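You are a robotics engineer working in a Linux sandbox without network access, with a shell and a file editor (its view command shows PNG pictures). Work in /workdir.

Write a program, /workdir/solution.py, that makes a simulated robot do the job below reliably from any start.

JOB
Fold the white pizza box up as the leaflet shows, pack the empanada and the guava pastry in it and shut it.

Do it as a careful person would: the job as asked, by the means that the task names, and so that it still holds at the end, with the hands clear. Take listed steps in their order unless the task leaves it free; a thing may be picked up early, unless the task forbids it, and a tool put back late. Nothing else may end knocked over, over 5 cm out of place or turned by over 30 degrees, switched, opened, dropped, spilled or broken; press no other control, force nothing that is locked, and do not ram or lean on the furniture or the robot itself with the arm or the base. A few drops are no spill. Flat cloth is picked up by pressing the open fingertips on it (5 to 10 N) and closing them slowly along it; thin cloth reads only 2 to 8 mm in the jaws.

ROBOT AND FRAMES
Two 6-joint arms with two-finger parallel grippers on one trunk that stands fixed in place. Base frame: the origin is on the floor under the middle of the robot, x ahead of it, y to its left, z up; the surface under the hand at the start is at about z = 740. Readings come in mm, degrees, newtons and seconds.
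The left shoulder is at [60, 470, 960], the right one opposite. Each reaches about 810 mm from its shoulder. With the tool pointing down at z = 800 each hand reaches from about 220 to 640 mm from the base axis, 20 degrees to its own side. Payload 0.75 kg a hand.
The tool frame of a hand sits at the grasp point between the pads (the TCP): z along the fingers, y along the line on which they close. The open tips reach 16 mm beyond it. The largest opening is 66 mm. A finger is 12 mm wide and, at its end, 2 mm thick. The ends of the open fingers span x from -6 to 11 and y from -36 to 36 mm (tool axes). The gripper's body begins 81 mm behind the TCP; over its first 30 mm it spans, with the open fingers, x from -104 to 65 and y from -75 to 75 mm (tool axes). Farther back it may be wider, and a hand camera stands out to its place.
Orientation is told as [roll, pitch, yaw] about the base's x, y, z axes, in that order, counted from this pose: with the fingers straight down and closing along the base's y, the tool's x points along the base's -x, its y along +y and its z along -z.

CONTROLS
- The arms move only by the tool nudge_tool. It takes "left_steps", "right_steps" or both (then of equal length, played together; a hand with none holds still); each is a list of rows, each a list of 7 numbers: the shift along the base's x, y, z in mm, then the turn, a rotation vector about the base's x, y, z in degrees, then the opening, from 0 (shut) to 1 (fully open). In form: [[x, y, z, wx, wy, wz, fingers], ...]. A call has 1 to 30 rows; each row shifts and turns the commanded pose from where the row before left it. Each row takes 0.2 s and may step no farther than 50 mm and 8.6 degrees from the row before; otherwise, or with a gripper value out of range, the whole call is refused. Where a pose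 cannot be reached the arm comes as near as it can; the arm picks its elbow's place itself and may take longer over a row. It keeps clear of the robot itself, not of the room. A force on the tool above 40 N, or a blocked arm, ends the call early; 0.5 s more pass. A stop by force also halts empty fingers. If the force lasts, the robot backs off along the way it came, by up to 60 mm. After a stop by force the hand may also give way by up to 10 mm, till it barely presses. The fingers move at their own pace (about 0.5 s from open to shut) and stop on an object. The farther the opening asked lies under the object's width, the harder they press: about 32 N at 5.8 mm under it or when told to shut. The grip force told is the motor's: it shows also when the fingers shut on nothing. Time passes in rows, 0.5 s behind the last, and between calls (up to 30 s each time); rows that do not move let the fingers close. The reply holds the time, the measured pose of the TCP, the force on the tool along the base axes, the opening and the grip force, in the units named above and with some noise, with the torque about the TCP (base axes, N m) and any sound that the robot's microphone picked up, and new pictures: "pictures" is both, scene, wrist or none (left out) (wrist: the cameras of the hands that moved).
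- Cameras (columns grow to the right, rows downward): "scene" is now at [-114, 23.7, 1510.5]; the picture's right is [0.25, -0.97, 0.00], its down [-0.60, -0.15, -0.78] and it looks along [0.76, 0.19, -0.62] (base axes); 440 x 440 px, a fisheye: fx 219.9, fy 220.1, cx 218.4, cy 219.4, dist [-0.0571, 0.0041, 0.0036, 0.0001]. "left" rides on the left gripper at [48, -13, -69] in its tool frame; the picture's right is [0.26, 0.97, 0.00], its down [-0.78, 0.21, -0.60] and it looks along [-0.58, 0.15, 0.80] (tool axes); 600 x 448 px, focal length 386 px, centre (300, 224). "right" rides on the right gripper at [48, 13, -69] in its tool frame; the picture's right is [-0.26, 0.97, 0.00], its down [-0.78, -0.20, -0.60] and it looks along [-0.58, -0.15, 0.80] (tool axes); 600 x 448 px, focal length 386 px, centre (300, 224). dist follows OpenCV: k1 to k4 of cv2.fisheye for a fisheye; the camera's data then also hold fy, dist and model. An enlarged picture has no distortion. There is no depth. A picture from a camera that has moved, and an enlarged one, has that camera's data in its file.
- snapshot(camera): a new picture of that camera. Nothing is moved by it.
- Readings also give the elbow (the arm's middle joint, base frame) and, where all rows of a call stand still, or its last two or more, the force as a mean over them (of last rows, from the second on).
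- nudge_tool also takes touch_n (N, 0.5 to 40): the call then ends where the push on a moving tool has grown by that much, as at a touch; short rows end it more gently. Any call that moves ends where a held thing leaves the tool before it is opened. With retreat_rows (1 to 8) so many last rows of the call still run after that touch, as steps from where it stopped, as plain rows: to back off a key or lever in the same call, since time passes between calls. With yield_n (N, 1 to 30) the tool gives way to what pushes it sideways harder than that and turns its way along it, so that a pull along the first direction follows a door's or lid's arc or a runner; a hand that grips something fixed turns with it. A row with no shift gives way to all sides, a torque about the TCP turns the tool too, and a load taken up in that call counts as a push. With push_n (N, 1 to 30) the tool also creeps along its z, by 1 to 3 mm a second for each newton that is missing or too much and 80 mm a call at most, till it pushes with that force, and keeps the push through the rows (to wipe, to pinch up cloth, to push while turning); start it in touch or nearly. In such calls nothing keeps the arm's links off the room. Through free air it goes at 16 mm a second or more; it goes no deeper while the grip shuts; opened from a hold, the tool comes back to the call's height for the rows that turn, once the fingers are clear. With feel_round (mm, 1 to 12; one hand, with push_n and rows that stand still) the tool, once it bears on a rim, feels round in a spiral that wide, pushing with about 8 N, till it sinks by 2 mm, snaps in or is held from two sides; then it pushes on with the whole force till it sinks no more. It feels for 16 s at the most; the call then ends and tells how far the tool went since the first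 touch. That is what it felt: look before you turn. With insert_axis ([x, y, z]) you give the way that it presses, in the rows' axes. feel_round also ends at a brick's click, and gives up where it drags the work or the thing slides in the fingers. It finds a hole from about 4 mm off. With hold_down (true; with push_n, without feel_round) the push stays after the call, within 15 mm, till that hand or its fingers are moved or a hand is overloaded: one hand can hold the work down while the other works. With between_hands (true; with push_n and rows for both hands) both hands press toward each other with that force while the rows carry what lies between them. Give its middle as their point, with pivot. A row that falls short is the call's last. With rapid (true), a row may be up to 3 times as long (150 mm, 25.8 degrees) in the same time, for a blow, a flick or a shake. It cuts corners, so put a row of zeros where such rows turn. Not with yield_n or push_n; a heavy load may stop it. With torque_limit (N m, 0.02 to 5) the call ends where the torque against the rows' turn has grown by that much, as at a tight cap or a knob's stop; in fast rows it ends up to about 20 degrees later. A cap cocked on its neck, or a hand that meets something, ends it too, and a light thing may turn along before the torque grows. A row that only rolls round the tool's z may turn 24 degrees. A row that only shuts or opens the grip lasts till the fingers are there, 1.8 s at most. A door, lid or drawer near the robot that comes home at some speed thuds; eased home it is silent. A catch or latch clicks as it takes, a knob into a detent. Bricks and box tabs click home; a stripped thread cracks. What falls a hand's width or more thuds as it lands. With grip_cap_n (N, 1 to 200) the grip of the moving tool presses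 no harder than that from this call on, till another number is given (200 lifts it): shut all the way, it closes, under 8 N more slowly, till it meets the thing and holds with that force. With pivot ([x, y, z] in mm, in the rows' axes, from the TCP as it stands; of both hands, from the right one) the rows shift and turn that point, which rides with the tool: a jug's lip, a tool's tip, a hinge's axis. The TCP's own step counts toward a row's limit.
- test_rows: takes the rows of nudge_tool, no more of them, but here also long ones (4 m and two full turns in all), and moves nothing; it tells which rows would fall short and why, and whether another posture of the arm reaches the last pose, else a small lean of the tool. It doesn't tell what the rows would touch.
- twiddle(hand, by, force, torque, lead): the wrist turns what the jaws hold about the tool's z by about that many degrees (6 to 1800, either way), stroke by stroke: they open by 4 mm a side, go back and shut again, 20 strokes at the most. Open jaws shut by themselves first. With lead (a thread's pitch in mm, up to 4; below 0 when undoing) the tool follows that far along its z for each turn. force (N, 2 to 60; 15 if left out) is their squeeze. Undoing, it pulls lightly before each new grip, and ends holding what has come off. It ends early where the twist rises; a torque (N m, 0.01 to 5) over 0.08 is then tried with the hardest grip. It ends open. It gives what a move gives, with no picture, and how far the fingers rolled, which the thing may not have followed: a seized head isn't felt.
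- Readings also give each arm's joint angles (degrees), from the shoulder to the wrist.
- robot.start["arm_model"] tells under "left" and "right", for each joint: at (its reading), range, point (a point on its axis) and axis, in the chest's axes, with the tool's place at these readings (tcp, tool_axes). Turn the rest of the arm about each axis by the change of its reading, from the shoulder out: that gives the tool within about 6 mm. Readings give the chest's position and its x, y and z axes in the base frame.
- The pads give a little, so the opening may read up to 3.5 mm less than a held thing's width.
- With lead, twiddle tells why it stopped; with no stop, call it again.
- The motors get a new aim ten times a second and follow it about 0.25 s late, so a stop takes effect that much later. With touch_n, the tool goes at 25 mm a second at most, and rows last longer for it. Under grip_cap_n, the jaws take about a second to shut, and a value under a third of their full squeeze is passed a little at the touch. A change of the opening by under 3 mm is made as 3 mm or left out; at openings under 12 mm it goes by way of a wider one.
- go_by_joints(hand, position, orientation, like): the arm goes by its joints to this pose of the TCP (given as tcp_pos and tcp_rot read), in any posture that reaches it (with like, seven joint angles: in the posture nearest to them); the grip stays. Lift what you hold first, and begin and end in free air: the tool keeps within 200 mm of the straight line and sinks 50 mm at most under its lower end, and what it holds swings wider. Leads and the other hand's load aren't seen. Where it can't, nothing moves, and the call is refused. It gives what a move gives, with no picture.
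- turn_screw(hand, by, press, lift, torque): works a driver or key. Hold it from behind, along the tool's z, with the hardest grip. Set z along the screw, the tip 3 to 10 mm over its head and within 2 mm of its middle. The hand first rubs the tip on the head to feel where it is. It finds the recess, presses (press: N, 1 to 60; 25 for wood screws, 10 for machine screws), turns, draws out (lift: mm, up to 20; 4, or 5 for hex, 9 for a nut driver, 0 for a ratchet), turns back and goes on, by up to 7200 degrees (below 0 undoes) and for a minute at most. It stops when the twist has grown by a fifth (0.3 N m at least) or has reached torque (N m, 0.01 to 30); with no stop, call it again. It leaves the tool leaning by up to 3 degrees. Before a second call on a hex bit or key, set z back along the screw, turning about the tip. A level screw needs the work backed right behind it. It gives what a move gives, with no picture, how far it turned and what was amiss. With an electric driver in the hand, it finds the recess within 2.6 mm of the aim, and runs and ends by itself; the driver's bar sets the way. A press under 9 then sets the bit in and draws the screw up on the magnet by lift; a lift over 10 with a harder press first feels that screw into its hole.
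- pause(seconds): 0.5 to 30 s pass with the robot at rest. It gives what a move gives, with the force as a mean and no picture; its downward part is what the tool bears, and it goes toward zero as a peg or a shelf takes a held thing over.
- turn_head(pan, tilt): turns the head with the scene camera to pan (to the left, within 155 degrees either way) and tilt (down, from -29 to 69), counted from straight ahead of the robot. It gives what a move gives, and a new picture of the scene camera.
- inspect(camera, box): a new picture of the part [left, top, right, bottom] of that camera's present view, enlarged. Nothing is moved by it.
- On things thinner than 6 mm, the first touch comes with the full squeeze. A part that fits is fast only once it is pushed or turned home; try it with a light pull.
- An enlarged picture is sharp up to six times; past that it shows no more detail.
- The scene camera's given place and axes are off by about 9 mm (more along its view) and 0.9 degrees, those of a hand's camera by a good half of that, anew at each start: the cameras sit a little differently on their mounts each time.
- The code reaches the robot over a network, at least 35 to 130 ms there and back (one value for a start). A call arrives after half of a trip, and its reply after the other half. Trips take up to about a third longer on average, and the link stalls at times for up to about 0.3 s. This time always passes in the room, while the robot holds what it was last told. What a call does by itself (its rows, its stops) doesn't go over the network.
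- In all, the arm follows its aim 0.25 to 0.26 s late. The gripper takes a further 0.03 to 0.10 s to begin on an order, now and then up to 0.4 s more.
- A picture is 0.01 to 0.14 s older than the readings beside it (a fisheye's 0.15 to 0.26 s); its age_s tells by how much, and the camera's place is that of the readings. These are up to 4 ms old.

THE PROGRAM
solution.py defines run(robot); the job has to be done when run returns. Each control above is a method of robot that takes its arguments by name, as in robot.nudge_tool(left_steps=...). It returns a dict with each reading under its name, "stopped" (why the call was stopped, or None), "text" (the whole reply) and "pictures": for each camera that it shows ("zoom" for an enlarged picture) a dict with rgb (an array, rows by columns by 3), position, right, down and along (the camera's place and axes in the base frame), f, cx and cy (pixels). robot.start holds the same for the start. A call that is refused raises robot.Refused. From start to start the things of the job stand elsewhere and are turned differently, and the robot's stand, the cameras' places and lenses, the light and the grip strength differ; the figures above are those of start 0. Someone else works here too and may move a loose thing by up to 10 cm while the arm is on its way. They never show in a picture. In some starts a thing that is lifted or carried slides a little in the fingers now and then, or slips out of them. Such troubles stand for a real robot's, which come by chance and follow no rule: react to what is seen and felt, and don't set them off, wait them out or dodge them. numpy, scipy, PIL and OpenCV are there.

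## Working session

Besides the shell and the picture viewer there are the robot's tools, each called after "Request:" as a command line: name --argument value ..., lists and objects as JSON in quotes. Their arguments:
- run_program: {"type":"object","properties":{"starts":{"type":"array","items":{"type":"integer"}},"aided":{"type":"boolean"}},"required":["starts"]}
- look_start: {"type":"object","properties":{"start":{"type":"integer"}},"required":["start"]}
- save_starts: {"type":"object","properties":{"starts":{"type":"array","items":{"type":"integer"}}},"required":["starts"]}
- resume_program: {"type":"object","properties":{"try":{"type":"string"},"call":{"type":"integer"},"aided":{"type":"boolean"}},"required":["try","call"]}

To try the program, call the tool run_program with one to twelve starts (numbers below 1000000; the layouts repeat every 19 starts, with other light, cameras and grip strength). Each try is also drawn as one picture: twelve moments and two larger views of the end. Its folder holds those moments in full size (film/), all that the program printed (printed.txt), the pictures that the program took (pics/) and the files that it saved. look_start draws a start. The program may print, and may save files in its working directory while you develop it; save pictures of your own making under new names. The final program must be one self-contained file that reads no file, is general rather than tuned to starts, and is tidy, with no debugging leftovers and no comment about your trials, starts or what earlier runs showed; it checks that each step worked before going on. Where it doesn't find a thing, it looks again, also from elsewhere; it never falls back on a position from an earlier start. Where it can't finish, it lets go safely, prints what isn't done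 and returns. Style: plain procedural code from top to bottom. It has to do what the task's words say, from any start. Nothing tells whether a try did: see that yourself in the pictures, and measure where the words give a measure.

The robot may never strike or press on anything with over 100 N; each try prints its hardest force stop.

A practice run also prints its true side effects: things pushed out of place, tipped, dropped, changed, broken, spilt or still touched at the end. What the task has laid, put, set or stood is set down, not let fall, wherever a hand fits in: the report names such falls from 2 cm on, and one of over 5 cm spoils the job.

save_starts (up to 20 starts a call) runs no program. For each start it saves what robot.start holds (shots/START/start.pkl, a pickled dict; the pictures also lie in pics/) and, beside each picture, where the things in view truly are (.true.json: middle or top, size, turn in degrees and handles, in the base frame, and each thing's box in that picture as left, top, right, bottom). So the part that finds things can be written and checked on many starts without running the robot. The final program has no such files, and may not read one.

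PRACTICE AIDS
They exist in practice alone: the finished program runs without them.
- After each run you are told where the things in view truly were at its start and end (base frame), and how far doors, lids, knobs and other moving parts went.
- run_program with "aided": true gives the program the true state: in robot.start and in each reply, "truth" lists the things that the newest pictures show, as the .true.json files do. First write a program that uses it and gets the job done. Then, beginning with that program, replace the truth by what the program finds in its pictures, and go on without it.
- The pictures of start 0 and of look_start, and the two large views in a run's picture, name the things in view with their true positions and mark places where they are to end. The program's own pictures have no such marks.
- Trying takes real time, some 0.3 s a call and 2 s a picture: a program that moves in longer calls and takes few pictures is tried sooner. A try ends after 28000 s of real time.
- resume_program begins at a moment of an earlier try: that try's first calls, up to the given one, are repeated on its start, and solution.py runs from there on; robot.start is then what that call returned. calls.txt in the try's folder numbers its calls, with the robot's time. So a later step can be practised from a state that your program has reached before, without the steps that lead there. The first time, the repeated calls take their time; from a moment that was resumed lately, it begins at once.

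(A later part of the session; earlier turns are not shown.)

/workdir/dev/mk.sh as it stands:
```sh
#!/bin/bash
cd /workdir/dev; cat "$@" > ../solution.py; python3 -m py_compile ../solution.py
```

View /workdir/pics/m.png

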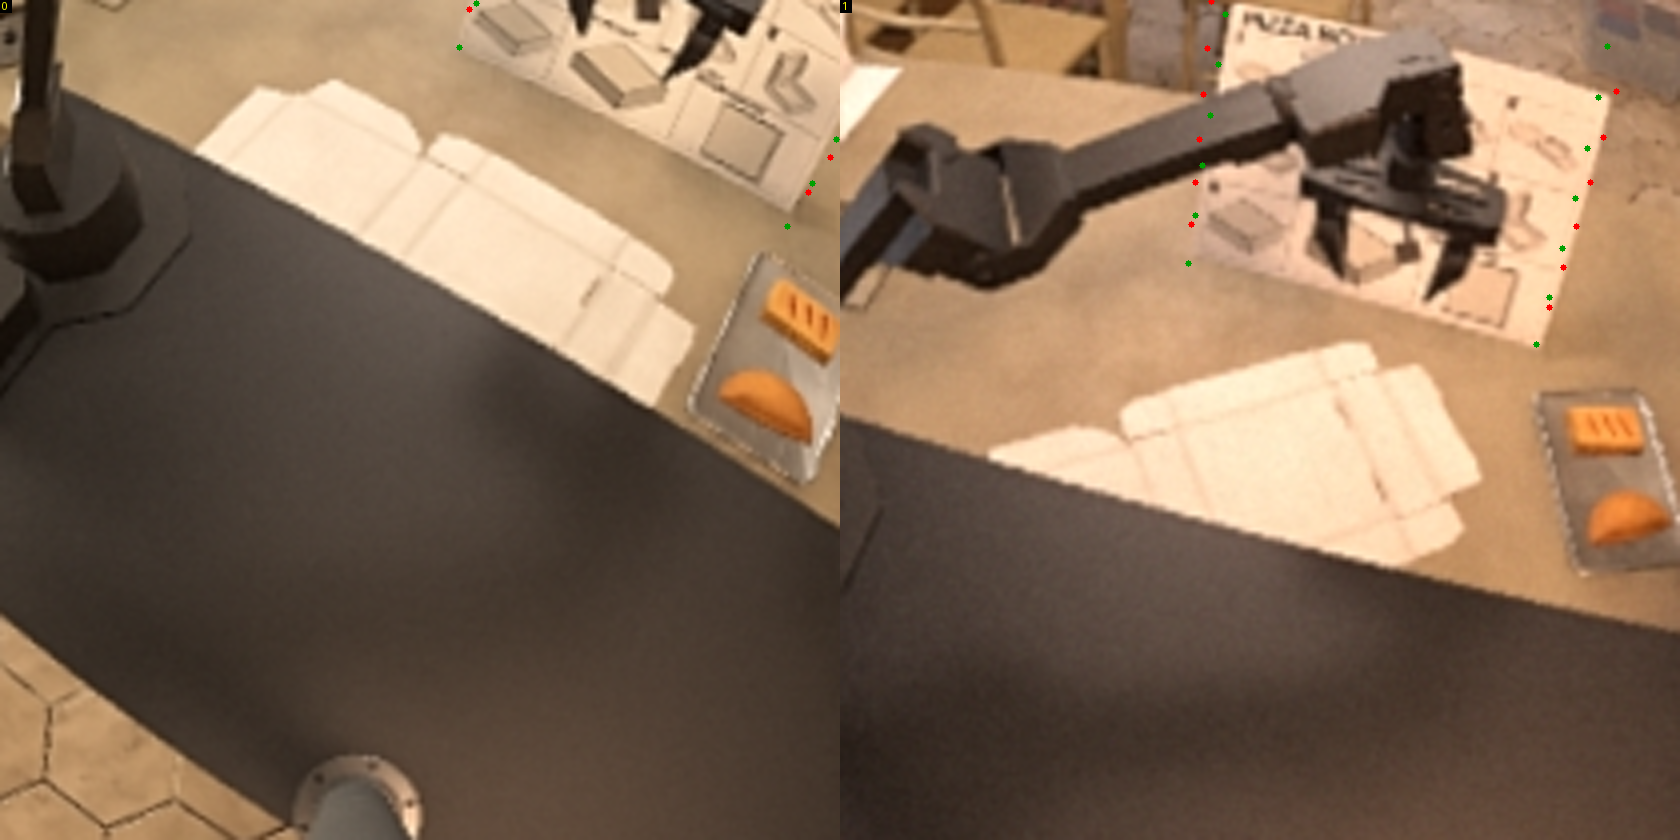

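```bash
cd /workdir/src; wc *.py mk.sh; cat mk.sh; cat a_base.py
```

```text
  166   758  9785 a_base.py
   45   196  2817 b_food.py
   25    97  2184 b_model.py
  175   711 12291 c_cam.py
   78   367  5862 dry.py
  392  1598 23758 e_job.py
   23    61  1465 t_food.py
   92   437  6248 z_dev.py
    3    38   294 mk.sh
  999  4263 64704 total
#!/bin/bash
# usage: mk.sh 'python lines for run()' [truth]
cd /workdir/src; (cat a_base.py b_model.py c_cam.py b_food.py; [ -f d_track.py ] && cat d_track.py; cat e_job.py z_dev.py; echo "USE_TRUTH=${2:-True}"; echo "def run(robot): $1") > ../solution.py; python3 -m py_compile ../solution.py
"""Folds a pizza box from its flat blank, packs an empanada and a guava pastry in it and shuts it.

Lengths are in mm, angles in degrees, forces in N. Places on the box are (u, v, z): from the middle of its
floor, u runs away from the robot, v toward the lid and z up from the table.
"""
from collections import namedtuple
from types import SimpleNamespace
import cv2
import numpy as np
from scipy.ndimage import map_coordinates
from scipy.optimize import least_squares
from scipy.spatial.transform import Rotation
'# What the program has learnt so far: the arms, the cameras, the place of the box and its folds.'
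S=SimpleNamespace()
class Hitch(Exception):
    """A move was stopped, or something is not as the step needs it."""
'## Geometry and the arms'
TABLE=740.
CARD=2.9
SIDE={'left':-1.,'right':1.}
DOWN=np.diag([-1.,1,-1])
NONE=np.zeros(3)
JOINT_STIFFNESS=np.array([170,210,450,75,190,17])*1e3
def turn(vector): return Rotation.from_rotvec(np.array(vector,float),degrees=True).as_matrix()
def turn_vector(matrix): return Rotation.from_matrix(matrix).as_rotvec(degrees=True)
def cos_sin(angle): return np.cos(np.radians(angle)),np.sin(np.radians(angle))
def rx(angle):
    c,s=cos_sin(angle); return np.array([[1,0,0],[0,c,-s],[0,s,c]])
def ry(angle):
    c,s=cos_sin(angle); return np.array([[c,0,s],[0,1,0],[-s,0,c]])
def rz(angle):
    c,s=cos_sin(angle); return np.array([[c,-s,0],[s,c,0],[0,0,1]])
def bearing(x,y): return np.degrees(np.arctan2(y,x))
def shoulder(hand): return np.array([60,-470*SIDE[hand],960])
def chain(hand,q):
    """The points and axes of the six joints at the angles q, and the tool's place and axes."""
    s=SIDE[hand]; root=shoulder(hand)
    waist=rz(s*q[0]); upper=waist@ry(q[1]); elbow=root+upper@[60,0,300]
    fore=upper@ry(q[2]); wrist=elbow+300*fore[:,2]
    rolled=fore@rz(s*q[3]); tool=rolled@ry(q[4])@rz(s*q[5])
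    axes=[s*waist[:,2],waist[:,1],waist[:,1],s*fore[:,2],rolled[:,1],s*tool[:,2]]
    return [root,root,elbow,wrist,wrist,wrist],axes,wrist+200*tool[:,2],tool
def forward(hand,q): return chain(hand,q)[2:]
def jacobian(hand,q):
    points,axes,p,_=chain(hand,q)
    return np.vstack([np.cross(axes,p-np.array(points)).T,np.transpose(axes)])
def inverse(hand,p,R):
    """The joint angles for a pose of the tool, elbow up."""
    s=SIDE[hand]; wrist=p-200*R[:,2]-shoulder(hand)
    span=min(np.linalg.norm(wrist),605.9); upper=np.hypot(60,300); crook=bearing(300,60)
    q1=bearing(*wrist[:2])
    q2=bearing(wrist[2],np.hypot(*wrist[:2]))-np.degrees(np.arccos((upper**2+span**2-300**2)/(2*upper*span)))-crook
    q3=180+crook-np.degrees(np.arccos((upper**2+300**2-span**2)/(600*upper)))
    M=(rz(q1)@ry(q2+q3)).T@R
    return np.array([s*q1,q2,q3,s*bearing(M[0,2],M[1,2]),np.degrees(np.arccos(np.clip(M[2,2],-1,1))),s*bearing(-M[2,0],M[2,1])])
def reach(hand,p,R):
    """How far the wrist is from the shoulder; the arm is stretched out at 606."""
    return np.linalg.norm(p-200*R[:,2]-shoulder(hand))
def trail(hand,q,heading):
    """By how much each joint stays behind its command, from weight and from friction against its heading."""
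    lever=jacobian(hand,q)[2]
    sag=lever*[0,.00165,.0012,.002,.002,0]-[0,.5,0,0,0,0]
    return sag+(abs(lever)*[0,.0011,0,0,0,0]+[.18,.63,.42,.25,.3,.22])*heading
'## Moving'
'# A pose of the TCP, the opening, the force to press with, and the point of the tool that goes straight there.'
Goal=namedtuple('Goal','p R grip push point')
def read_pose(reply,hand):
    angles=Rotation.from_euler('xyz',reply[hand+'_tcp_rot'],degrees=True)
    return np.array(reply[hand+'_tcp_pos'],float),angles.as_matrix()@DOWN
def call(name,**arguments):
    """Uses a control of the robot and notes its readings."""
    try: reply=getattr(S.robot,name)(**arguments)
    except S.robot.Refused as refusal: raise Hitch(f'{name} was refused: {refusal}')
    if 'left_tcp_pos' in reply:
        S.reply=reply
        for hand,arm in S.arm.items(): arm.q=inverse(hand,*read_pose(reply,hand))
    return reply
def wait(seconds): call('pause',seconds=seconds)
def true_pose(hand): return forward(hand,S.arm[hand].q+S.arm[hand].offset)
def free(p,R,grip=1.): return Goal(np.array(p,float),R,grip,NONE,NONE)
def stay(hand):
    """Makes the pose that the arm has now its goal."""
    arm=S.arm[hand]; p,R=true_pose(hand)
    arm.command=forward(hand,arm.q+trail(hand,arm.q,0)); arm.goal=arm.goal._replace(p=p,R=R,push=NONE)
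def begin(robot):
    S.robot,S.reply,S.arm=robot,robot.start,{}
    S.head=np.zeros(6); S.fold=dict.fromkeys(PANELS,0.); S.packed={}
    for hand in SIDE:
        pose=read_pose(robot.start,hand)
        S.arm[hand]=SimpleNamespace(q=inverse(hand,*pose),offset=np.zeros(6),mount=np.zeros(6),heading=np.zeros(6),command=pose,goal=free(*pose))
def jump(hand,p,R):
    """Goes by the joints through free air; after it the commanded pose is known exactly."""
    arm=S.arm[hand]; q=inverse(hand,np.array(p,float),R)-arm.offset; command=forward(hand,q)
    angles=Rotation.from_matrix(command[1]@DOWN).as_euler('xyz',degrees=True)
    call('go_by_joints',hand=hand,position=command[0].tolist(),orientation=angles.tolist(),like=np.insert(q,2,0).tolist())
    arm.command,arm.goal=command,free(p,R,arm.goal.grip)
def in_steps(ways,step,swing,least):
    """Cuts the hands' ways into equally many goals, at most `step` mm and `swing` degrees apart."""
    fine={hand:[S.arm[hand].goal] for hand in ways}
    for i in range(max(map(len,ways.values()))):
        legs={hand:(fine[hand][-1],way[min(i,len(way)-1)]) for hand,way in ways.items()}
        lengths=[max(np.linalg.norm(b.p-a.p+(b.R-a.R)@b.point)/step,np.linalg.norm(turn_vector(b.R@a.R.T))/swing) for a,b in legs.values()]
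        count=max(least,int(np.ceil(max(lengths)-1e-6)))
        for hand,(a,b) in legs.items():
            for f in np.arange(1,count+1)/count:
                R=turn(f*turn_vector(b.R@a.R.T))@a.R
                p=(a.p+a.R@b.point)*(1-f)+(b.p+b.R@b.point)*f-R@b.point
                fine[hand].append(b._replace(p=p,R=R,push=a.push*(1-f)+b.push*f))
    return {hand:goals[1:] for hand,goals in fine.items()}
def rows_for(hand,goals):
    """The rows that take a soft arm through the goals: they lead it by its offsets, its trail and its load."""
    arm=S.arm[hand]; rows=[]
    def strained(goal): return inverse(hand,goal.p+.2*goal.push,goal.R)
    before=strained(arm.goal) if arm.goal.push.any() else arm.q+arm.offset
    for goal in goals:
        q=inverse(hand,goal.p,goal.R); pressing=goal.push.any()
        load=np.degrees(jacobian(hand,q).T@np.r_[goal.push,np.cross(goal.R@goal.point,goal.push)]/JOINT_STIFFNESS)
        if pressing and np.linalg.norm(goal.p-arm.goal.p)<.01: arm.heading=np.clip(load/.3,-1,1)
        else: arm.heading=np.clip(arm.heading*(1 if pressing else .6)+(strained(goal)-before)/.12,-1,1)
        before,arm.goal=strained(goal),goal
        p,R=forward(hand,q+load-arm.offset+trail(hand,before,arm.heading))
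        shift,twist=p-arm.command[0],turn_vector(R@arm.command[1].T)
        share=1/max(1,np.linalg.norm(shift)/49.5,np.linalg.norm(twist)/8.5)
        rows.append([*(shift*share).tolist(),*(twist*share).tolist(),float(goal.grip)])
        arm.command=(arm.command[0]+shift*share,turn(twist*share)@arm.command[1])
    return rows
def go(left=None,right=None,step=25,swing=6,least=1,rest=0,**options):
    """Moves one hand or both to a goal, or through a list of goals, and then rests for some rows."""
    ways={hand:way if isinstance(way,list) else [way] for hand,way in(('left',left),('right',right)) if way}
    rows={hand:rows_for(hand,goals) for hand,goals in in_steps(ways,step,swing,least).items()}
    for steps in rows.values(): steps+=[[0,0,0,0,0,0,steps[-1][6]]]*rest
    for i in range(0,max(map(len,rows.values())),30):
        reply=call('nudge_tool',**{hand+'_steps':steps[i:i+30] for hand,steps in rows.items()},**options)
        if reply['stopped'] or 'now the measured' in reply['text'] or 'out of reach' in reply['text']:
            for hand in rows: stay(hand)
            raise Hitch(reply['stopped'] or 'a pose was out of reach')
    return reply
def hurry(**ways):
    """A move through free air."""
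    return go(step=40,swing=7.8,**ways)
'## Goals on the box'
def set_box(place):
    """Notes where the box is: x, y and yaw."""
    S.box=np.array(place,float); S.axes=rz(S.box[2])
def placed(place,points): return np.asarray(points,float)@rz(place[2]).T+[place[0],place[1],TABLE]
def on_box(*point): return placed(S.box,point)
def upright(lean,toward,roll):
    """Tool axes: turned by `roll` about the vertical, then the fingers leant toward a bearing."""
    return turn(rz(toward)@[0,-lean,0])@rz(roll)@DOWN
def aim(lean,toward,roll=0): return S.axes@upright(lean,toward,roll)
def tilted(u,v): return aim(np.hypot(u,v),bearing(u,v))
def at(point,R,grip=0,finger=0,push=NONE,depth=0):
    """The goal that has a fingertip (-1 or 1; 0 is between them), or what lies `depth` behind it, at a point."""
    tip=np.array([3.4,finger*33*grip,16.-depth])
    return Goal(on_box(*point)-R@tip,R,grip,S.axes@push,tip)
def tip(hand):
    """Where on the box the fingertip of the last goal has got to."""
    p,R=true_pose(hand); return S.axes.T@(p+R@S.arm[hand].goal.point-on_box(0,0,0))
def raised(hand,height):
    """The hand's goal, lifted until both fingertips are at least so high over the table."""
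    goal=S.arm[hand].goal; low=min((goal.p+goal.R@[3.4,k*33*goal.grip,16])[2] for k in(-1,1))
    return goal._replace(p=goal.p+[0,0,max(0,TABLE+height-low)],push=NONE)
def aside(hand,height=75):
    """The way up to a height and out of the head camera's view."""
    up=raised(hand,height); wrist=np.array([340,440,TABLE+max(390,height+216)] if hand=='left' else [330,-370,1110])
    return [up,up._replace(p=wrist+200*up.R[:,2])]
```

```bash
cd /workdir/src; cat b_model.py c_cam.py
```

```text
'## The blank and how it folds'
def mirrored(half): return half+[(-u,v) for u,v in half[::-1]]
OUTLINE=mirrored([(61,334.5),(72.5,296),(77.5,295.5),(77.5,288),(116.5,273),(116.5,183),(110,170),(101,156.5),(91,146),(85,141.5),(77.5,140),(77.5,134),(81,134),(81,84),(84.5,84),(84.5,138),(117,138),(127.3,118),(127.3,83.5),(129,83.5),(129,-83),(127.3,-83),(127,-123),(116.5,-142),(84.5,-142),(84.5,-83),(82,-83),(82,-134.5),(78.5,-134.5),(75.5,-186),(61.5,-186),(60,-189),(29,-189),(27.5,-186)])
SLOTS=[[(26.5,-77),(26.5,-81.5),(63,-81.5),(63,-77)],[(-63,-77),(-63,-81.5),(-26.5,-81.5),(-26.5,-77)]]
'# For each panel: what it hangs on, a point of that crease, the way from the crease to its edge, and its corners.'
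PANELS={'floor':(None,None,None,mirrored([(81.5,86.3),(81.5,-86.3)])),
 'front':('floor',(0,-86.3),(0,-1),mirrored([(82,-86.3),(82,-134.5)])),
 'ridge':('front',(0,-134.5),(0,-1),mirrored([(78.5,-134.5),(78.5,-141)])),
 'inner':('ridge',(0,-141),(0,-1),mirrored([(78.5,-141),(75.5,-186)])),
 'back':('floor',(0,86.3),(0,1),mirrored([(81,86.3),(81,134)])),
 'lid':('back',(0,134),(0,1),mirrored([(77.5,134),(77.5,296)])),
 'flap':('lid',(0,296),(0,1),mirrored([(72.5,296),(61,334.5)]))}
NEAR,FAR=-1,1
for side in(NEAR,FAR):
    for part,parent,crease,out,corners in(('wall','floor',(81.5,0),(1,0),[(81.5,83.5),(129,83.5),(129,-83.5),(81.5,-83.5)]),
      ('back ear',('wall',side),(0,83.5),(0,1),[(84.5,83.5),(84.5,138),(117,138),(127.3,118),(127.3,83.5)]),
      ('front ear',('wall',side),(0,-83.5),(0,-1),[(84.5,-83.5),(84.5,-142),(116.5,-142),(127,-123),(127.3,-83.5)]),
      ('wing','lid',(77.5,0),(1,0),[(77.5,140),(85,141.5),(91,146),(101,156.5),(110,170),(116.5,183),(116.5,273),(77.5,288)])):
        PANELS[part,side]=(parent,*(np.multiply(points,[side,1]) for points in(crease,out,corners)))
def panel_pose(name,folds):
    """The turn and the shift that take a panel from the flat blank to where the folds put it."""
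    parent,crease,out,_=PANELS[name]
    if parent is None: return np.eye(3),NONE
    A,shift=panel_pose(parent,folds); pivot=np.array([*crease,CARD/2]); R=turn(np.array([out[1],-out[0],0])*folds[name])
    return A@R,A@(pivot-R@pivot)+shift
'## Cameras'
def project(camera,points):
    """The pixels at which a camera sees points."""
    ray=np.asarray(points,float)-camera['position']; x,y,z=(ray@camera[axis] for axis in('right','down','along'))
    if camera.get('model')=='fisheye':
        radius=np.hypot(x,y)+1e-9; angle=np.arctan2(radius,z)
        scale=angle*np.polyval([*camera['dist'][::-1],1],angle**2)/radius
        return np.stack([camera['cx']+camera['f']*scale*x,camera['cy']+camera['fy']*scale*y],-1)
    z=np.maximum(z,1.)
    return np.stack([camera['cx']+camera['f']*x/z,camera['cy']+camera['f']*y/z],-1)
def shifted(camera,shift,R):
    """The camera after a shift and a turn about its own place."""
    return dict(camera,position=camera['position']+shift,**{axis:R@camera[axis] for axis in('right','down','along')})
def corrected(camera,error): return shifted(camera,error[:3],turn(error[3:]))
def carried(camera,old,new):
    """The camera after the frame that it rides on went from one pose to another."""
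    R=new[1]@old[1].T
    return shifted(camera,new[0]+R@(camera['position']-old[0])-camera['position'],R)
def prepared(camera):
    """Adds the picture's blue part, in which white card stands out, and a mask of the black robot."""
    blue=cv2.GaussianBlur(camera['rgb'][...,2].astype(np.float32),(0,0),.8); value=camera['rgb'].max(2)
    dark=cv2.morphologyEx((value<.36*np.percentile(value,92)).astype(np.uint8),cv2.MORPH_OPEN,np.ones((11,11)))
    return dict(camera,white=blue*200/np.percentile(blue,92),dark=cv2.dilate(dark,np.ones((7,7))))
def turn_head(pan,tilt): S.scene=dict(call('turn_head',pan=pan,tilt=tilt)['pictures']['scene'],rgb=None)
def head_picture(points):
    """An enlarged picture of the head camera that takes in these points."""
    pixels=project(corrected(S.scene,S.head),points); middle=(pixels.min(0)+pixels.max(0))/2
    half=np.maximum(np.ptp(pixels,axis=0)/2,36)
    frame=np.clip(np.r_[middle-half,middle+half],0,439).astype(int).tolist()
    return prepared(call('inspect',camera='scene',box=frame)['pictures']['zoom'])
def hand_picture(hand,reply):
    """A hand camera's picture, with the camera given in the tool's frame, and the joint angles."""
    pose=read_pose(reply,hand)
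    return prepared(dict(carried(reply['pictures'][hand],pose,(NONE,np.eye(3))),hand=hand,q=inverse(hand,*pose)))
def true_camera(picture,offset=None,mount=None):
    """Where the camera truly was; without an offset and a mount, by the calibration."""
    if 'hand' not in picture: return corrected(picture,S.head if mount is None else mount)
    hand=picture['hand']
    if mount is None: offset,mount=S.arm[hand].offset,S.arm[hand].mount
    return carried(corrected(picture,mount),(NONE,np.eye(3)),forward(hand,picture['q']+offset))
def around(place,u,v):
    """The corners of a patch of the table round a place, from u[0] to u[1] and from v[0] to v[1]."""
    return placed(place,[(a,b,0) for a in u for b in v])
'## Finding the flat blank'
def rim(corners):
    """Points along the edges of a polygon, with the normals that point to the card."""
    points,normals=[],[]
    for a,b in zip(np.array(corners),np.roll(corners,-1,0)):
        length=np.linalg.norm(b-a)
        for s in np.arange(2.5,length-2,4) if length>8 else []:
            points.append([*(a+(b-a)*s/length),CARD]); normals.append([(b-a)[1]/length,(a-b)[0]/length,0])
    return np.array(points),np.array(normals)
RIM,RIM_NORMALS=map(np.vstack,zip(*map(rim,[OUTLINE]+SLOTS)))
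SLITS=(abs(abs(RIM[:,0])-83)<3)&(abs(RIM[:,1])<139)|(abs(RIM[:,0])<65)&(abs(RIM[:,1]+79)<5)
def match_blank(camera,centre,span,yaws):
    """The place within `span` of the centre at which the blank's outline lies best on a picture."""
    cell=3.; count=int((span+350)/cell); margin=int(350/cell)
    xs,ys=(c+np.arange(-count,count+1)*cell for c in centre[:2])
    grid=np.stack(np.broadcast_arrays(xs[:,None],ys,TABLE+CARD),-1); pixels=project(camera,grid).astype(np.float32)
    white,dark=(cv2.remap(camera[k],pixels,None,cv2.INTER_LINEAR) for k in('white','dark'))
    seen=(pixels>2).all(-1)&(pixels<np.array(camera['white'].shape[::-1])-3).all(-1)&((grid-camera['position'])@camera['along']>20)
    seen=cv2.erode((seen&(dark==0)).astype(np.uint8),np.ones((5,5)))
    slope=np.stack(np.gradient(cv2.GaussianBlur(white,(0,0),1.)),-1)*seen[...,None]; size=np.linalg.norm(slope,axis=-1,keepdims=True)
    slope=cv2.GaussianBlur((slope*size/(size**2+25)).astype(np.float32),(0,0),1.5)
    matches=[]
    for yaw in yaws:
        pattern=np.zeros((2*margin+1,2*margin+1,2),np.float32); cells=np.round((RIM[~SLITS]@rz(yaw).T)[:,:2]/cell).astype(int)+margin
        np.add.at(pattern,tuple(cells.T),(RIM_NORMALS[~SLITS]@rz(yaw).T)[:,:2])
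        score=cv2.matchTemplate(slope,pattern,cv2.TM_CCORR); i,j=np.unravel_index(score.argmax(),score.shape)
        matches.append((score[i,j],xs[i+margin],ys[j+margin],yaw))
    return np.array(max(matches)[1:])
def find_edges(camera,points,normals,tangents,width,least=10):
    """For points on edges that are brighter toward their normals: the nearest such edges in the picture."""
    pixels=project(camera,points); along=project(camera,points+tangents)-pixels
    across=np.c_[along[:,1],-along[:,0]]/(np.linalg.norm(along,axis=1)[:,None]+1e-9)
    across*=np.where(((project(camera,points+normals)-pixels)*across).sum(1)<0,-1,1)[:,None]
    steps=np.arange(-width-1,width+1.1,.5); lines=(pixels[:,None]+across[:,None]*steps[:,None]).transpose(2,0,1)[::-1]
    value=map_coordinates(camera['white'],lines,order=1,cval=np.nan)
    hidden=np.isnan(value)|(map_coordinates(camera['dark'],lines,order=0,cval=1)>0)
    rise=np.where(hidden[:,4:]|hidden[:,:-4],0,value[:,4:]-value[:,:-4]); steps=steps[2:-2]
    best=np.clip((rise*np.exp(-.5*(steps/width)**2)).argmax(1),1,len(steps)-2)
    before,peak,after=(rise[np.arange(len(rise)),best+k] for k in(-1,0,1))
    shift=steps[best]+np.clip(.25*(before-after)/np.minimum(before-2*peak+after,-1e-6),-.5,.5)
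    seen=~hidden[:,len(steps)//2+2]&((points-camera['position'])@camera['along']>30)
    return pixels+across*shift[:,None],across,seen&(peak>least),seen
def misfit(camera,points,pixels,across): return ((project(camera,points)-pixels)*across).sum(1)
def trace_blank(camera,wide):
    """Lays the outline on a picture; gives the edge points that agree with it, and their share of those in view."""
    points=placed(S.box,RIM); normals=RIM_NORMALS@S.axes.T; error=np.zeros(6)
    if wide:
        found=match_blank(camera,S.box,75,S.box[2]+np.arange(-12,12.1,2))
        camera=carried(camera,(placed(found,NONE),rz(found[2])),(on_box(0,0,0),S.axes))
    for width in(24,16,10,6,4,3):
        pixels,across,ok,seen=find_edges(corrected(camera,error),points,normals,np.cross(normals,[0,0,1]),width); ok&=~SLITS|(width<7)
        error=least_squares(lambda e:np.r_[misfit(corrected(camera,e),points[ok],pixels[ok],across[ok]),e[:3]/20,e[3:]/4],error,loss='cauchy',f_scale=max(.7,width/6),max_nfev=15).x
    ok&=abs(misfit(corrected(camera,error),points,pixels,across))<1.5
    return (RIM[ok],pixels[ok],across[ok]),ok.sum()/max(seen.sum(),150)
def find_blank():
    """Looks over the table for the flat blank, from several head positions if need be."""
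    for pan,tilt in(HEAD,(-10,48),(35,48)):
        turn_head(pan,tilt)
        picture=head_picture(around((380,70,0),(-260,330),(-370,480)))
        set_box(match_blank(true_camera(picture),(380,90),260,np.arange(-75,76,3)))
        picture['edges'],share=trace_blank(true_camera(picture),False)
        if share>.6: return picture
    raise Hitch('the blank is not to be seen')
'## Calibration: the arms and the cameras are set right by looking at the flat blank'
HEAD=(10,55)
def finger_edges():
    """Points on the outlines of the open fingertips, in the tool's frame, with their normals and tangents."""
    rows=[]
    for s in(-1,1):
        a,b=np.array([-1.53,33*s,16]),np.array([8.29,33*s,16])
        for start,along,normal in((a,b-a,[0,0,1]),(a,np.array([-10.5,2.8*s,-30]),[-1,0,0]),(b+[0,2*s,0],np.array([4.5,9.4*s,-22]),[.3,s,.5])):
            rows+=[(start+f*along,normal,along/np.linalg.norm(along)) for f in np.linspace(.15,.9,12)]
    return np.array(rows,float).transpose(1,0,2)
FINGERS=finger_edges()
def fit_mount(pictures):
    """How a hand's camera sits on its mount, from the open fingers, which stand still in all its pictures."""
    grey=cv2.GaussianBlur(np.mean([p['rgb'].mean(2) for p in pictures],0).astype(np.float32),(0,0),.8)
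    camera=dict(pictures[0],white=np.sqrt(grey/np.percentile(grey,90))*200,dark=0*grey); points=FINGERS[0]; fits=[]
    for depth in(0,-8,8):
        mount=np.array([0,0,depth,0,0,0.])
        for width in(60,45,30,18,10,5,3):
            pixels,across,ok,_=find_edges(corrected(camera,mount),*FINGERS,width,8)
            mount=least_squares(lambda m:np.r_[misfit(corrected(camera,m),points[ok],pixels[ok],across[ok]),m[:3]/8,m[3:]/.6*(1+width/4)],mount,loss='soft_l1',f_scale=max(.5,width/10)).x
        fits.append(((ok&(abs(misfit(corrected(camera,mount),points,pixels,across))<1)).mean(),mount))
        if fits[-1][0]>.9: break
    return max(fits,key=lambda fit:fit[0])
def adjust(pictures,mounts):
    """Finds the joint offsets, the camera errors and the blank's place that explain all traced outlines at once."""
    tips=FINGERS[0][[0,11,36,47]]; usual=np.array([40,22,95,5,62,-20.])
    def unpack(x): return x[:3],x[3:9],dict(zip(SIDE,x[9:].reshape(2,2,6)))
    def tips_seen(camera,mount): return (tips-camera['position']-mount[:3])@turn(mount[3:])
    def residuals(x):
        box,head,arms=unpack(x); out=[head[:3]/7,head[3:]/.7]
        for picture in pictures:
            camera=true_camera(picture,*arms[picture['hand']]) if 'hand' in picture else true_camera(picture,mount=head)
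            points,pixels,across=picture['edges']; out.append(.3*misfit(camera,placed(box,points),pixels,across))
        for hand,(offset,mount) in arms.items():
            camera,by_fingers=mounts[hand]
            out+=[offset/[2,1.5,2,4,3,4],mount[3:]/.35,jacobian(hand,usual)[:3]@np.radians(offset)/4,(tips_seen(camera,mount)-tips_seen(camera,by_fingers)).ravel()/.25]
        return np.concatenate(out)
    fit=least_squares(residuals,np.concatenate([S.box,S.head]+[np.r_[arm.offset,arm.mount] for arm in S.arm.values()]),max_nfev=12)
    box,S.head,arms=unpack(fit.x); set_box(box)
    for hand,arm in S.arm.items():
        read=inverse(hand,*arm.goal[:2])-arm.offset
        arm.offset,arm.mount=arms[hand]; arm.goal=free(*forward(hand,read+arm.offset))
    return np.sqrt(np.mean(fit.fun**2))/.3
def view_pose(hand,point,R,distance):
    """The goal from which a hand's camera looks at a point, drawn in to where the arm reaches."""
    s=SIDE[hand]; p=point-R@(np.array([-.58,-.15*s,.8])*distance+[48,13*s,-69])
    while reach(hand,p,R)>555: p=p+5*rz(bearing(*(shoulder(hand)-p)[:2]))[:,0]
    return free(p,R)
def calibrate():
    """Shows the blank to each hand's camera from three sides and fits the robot's errors to that."""
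    hurry(**{hand:aside(hand) for hand in SIDE})
    traced=[find_blank()]; taken={hand:[] for hand in SIDE}; mounts={}
    for lean,toward,roll,distance,v in((5,90,75,330,70),(12,150,35,270,60),(15,20,110,280,90)):
        reply=hurry(pictures='wrist',rest=1,**{hand:view_pose(hand,on_box(0,50-s*v,0),upright(lean,toward*s,roll*s),distance) for hand,s in SIDE.items()})
        for hand,arm in S.arm.items():
            picture=hand_picture(hand,reply); taken[hand].append(picture)
            agreed,arm.mount=fit_mount(taken[hand]); mounts[hand]=picture,arm.mount
            for wide in(False,True) if any(p.get('hand')==hand for p in traced) else (True,False):
                picture['edges'],share=trace_blank(true_camera(picture),wide)
                if share>.7:
                    traced.append(picture); break
            note(hand,agreed,share,len(picture['edges'][0]))
        error=adjust(traced,mounts)
    note('rms',error,S.box,S.head,*[(a.offset,a.mount) for a in S.arm.values()])
    before=S.box
    hurry(**{hand:aside(hand) for hand in SIDE}); find_blank()
    moved=np.linalg.norm(S.box-before); note('moved',moved)
    if moved<6: set_box(before)
    return moved<6 and error<1.3 and all(sum(p.get('hand')==hand for p in traced)>=2 for hand in SIDE)
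```

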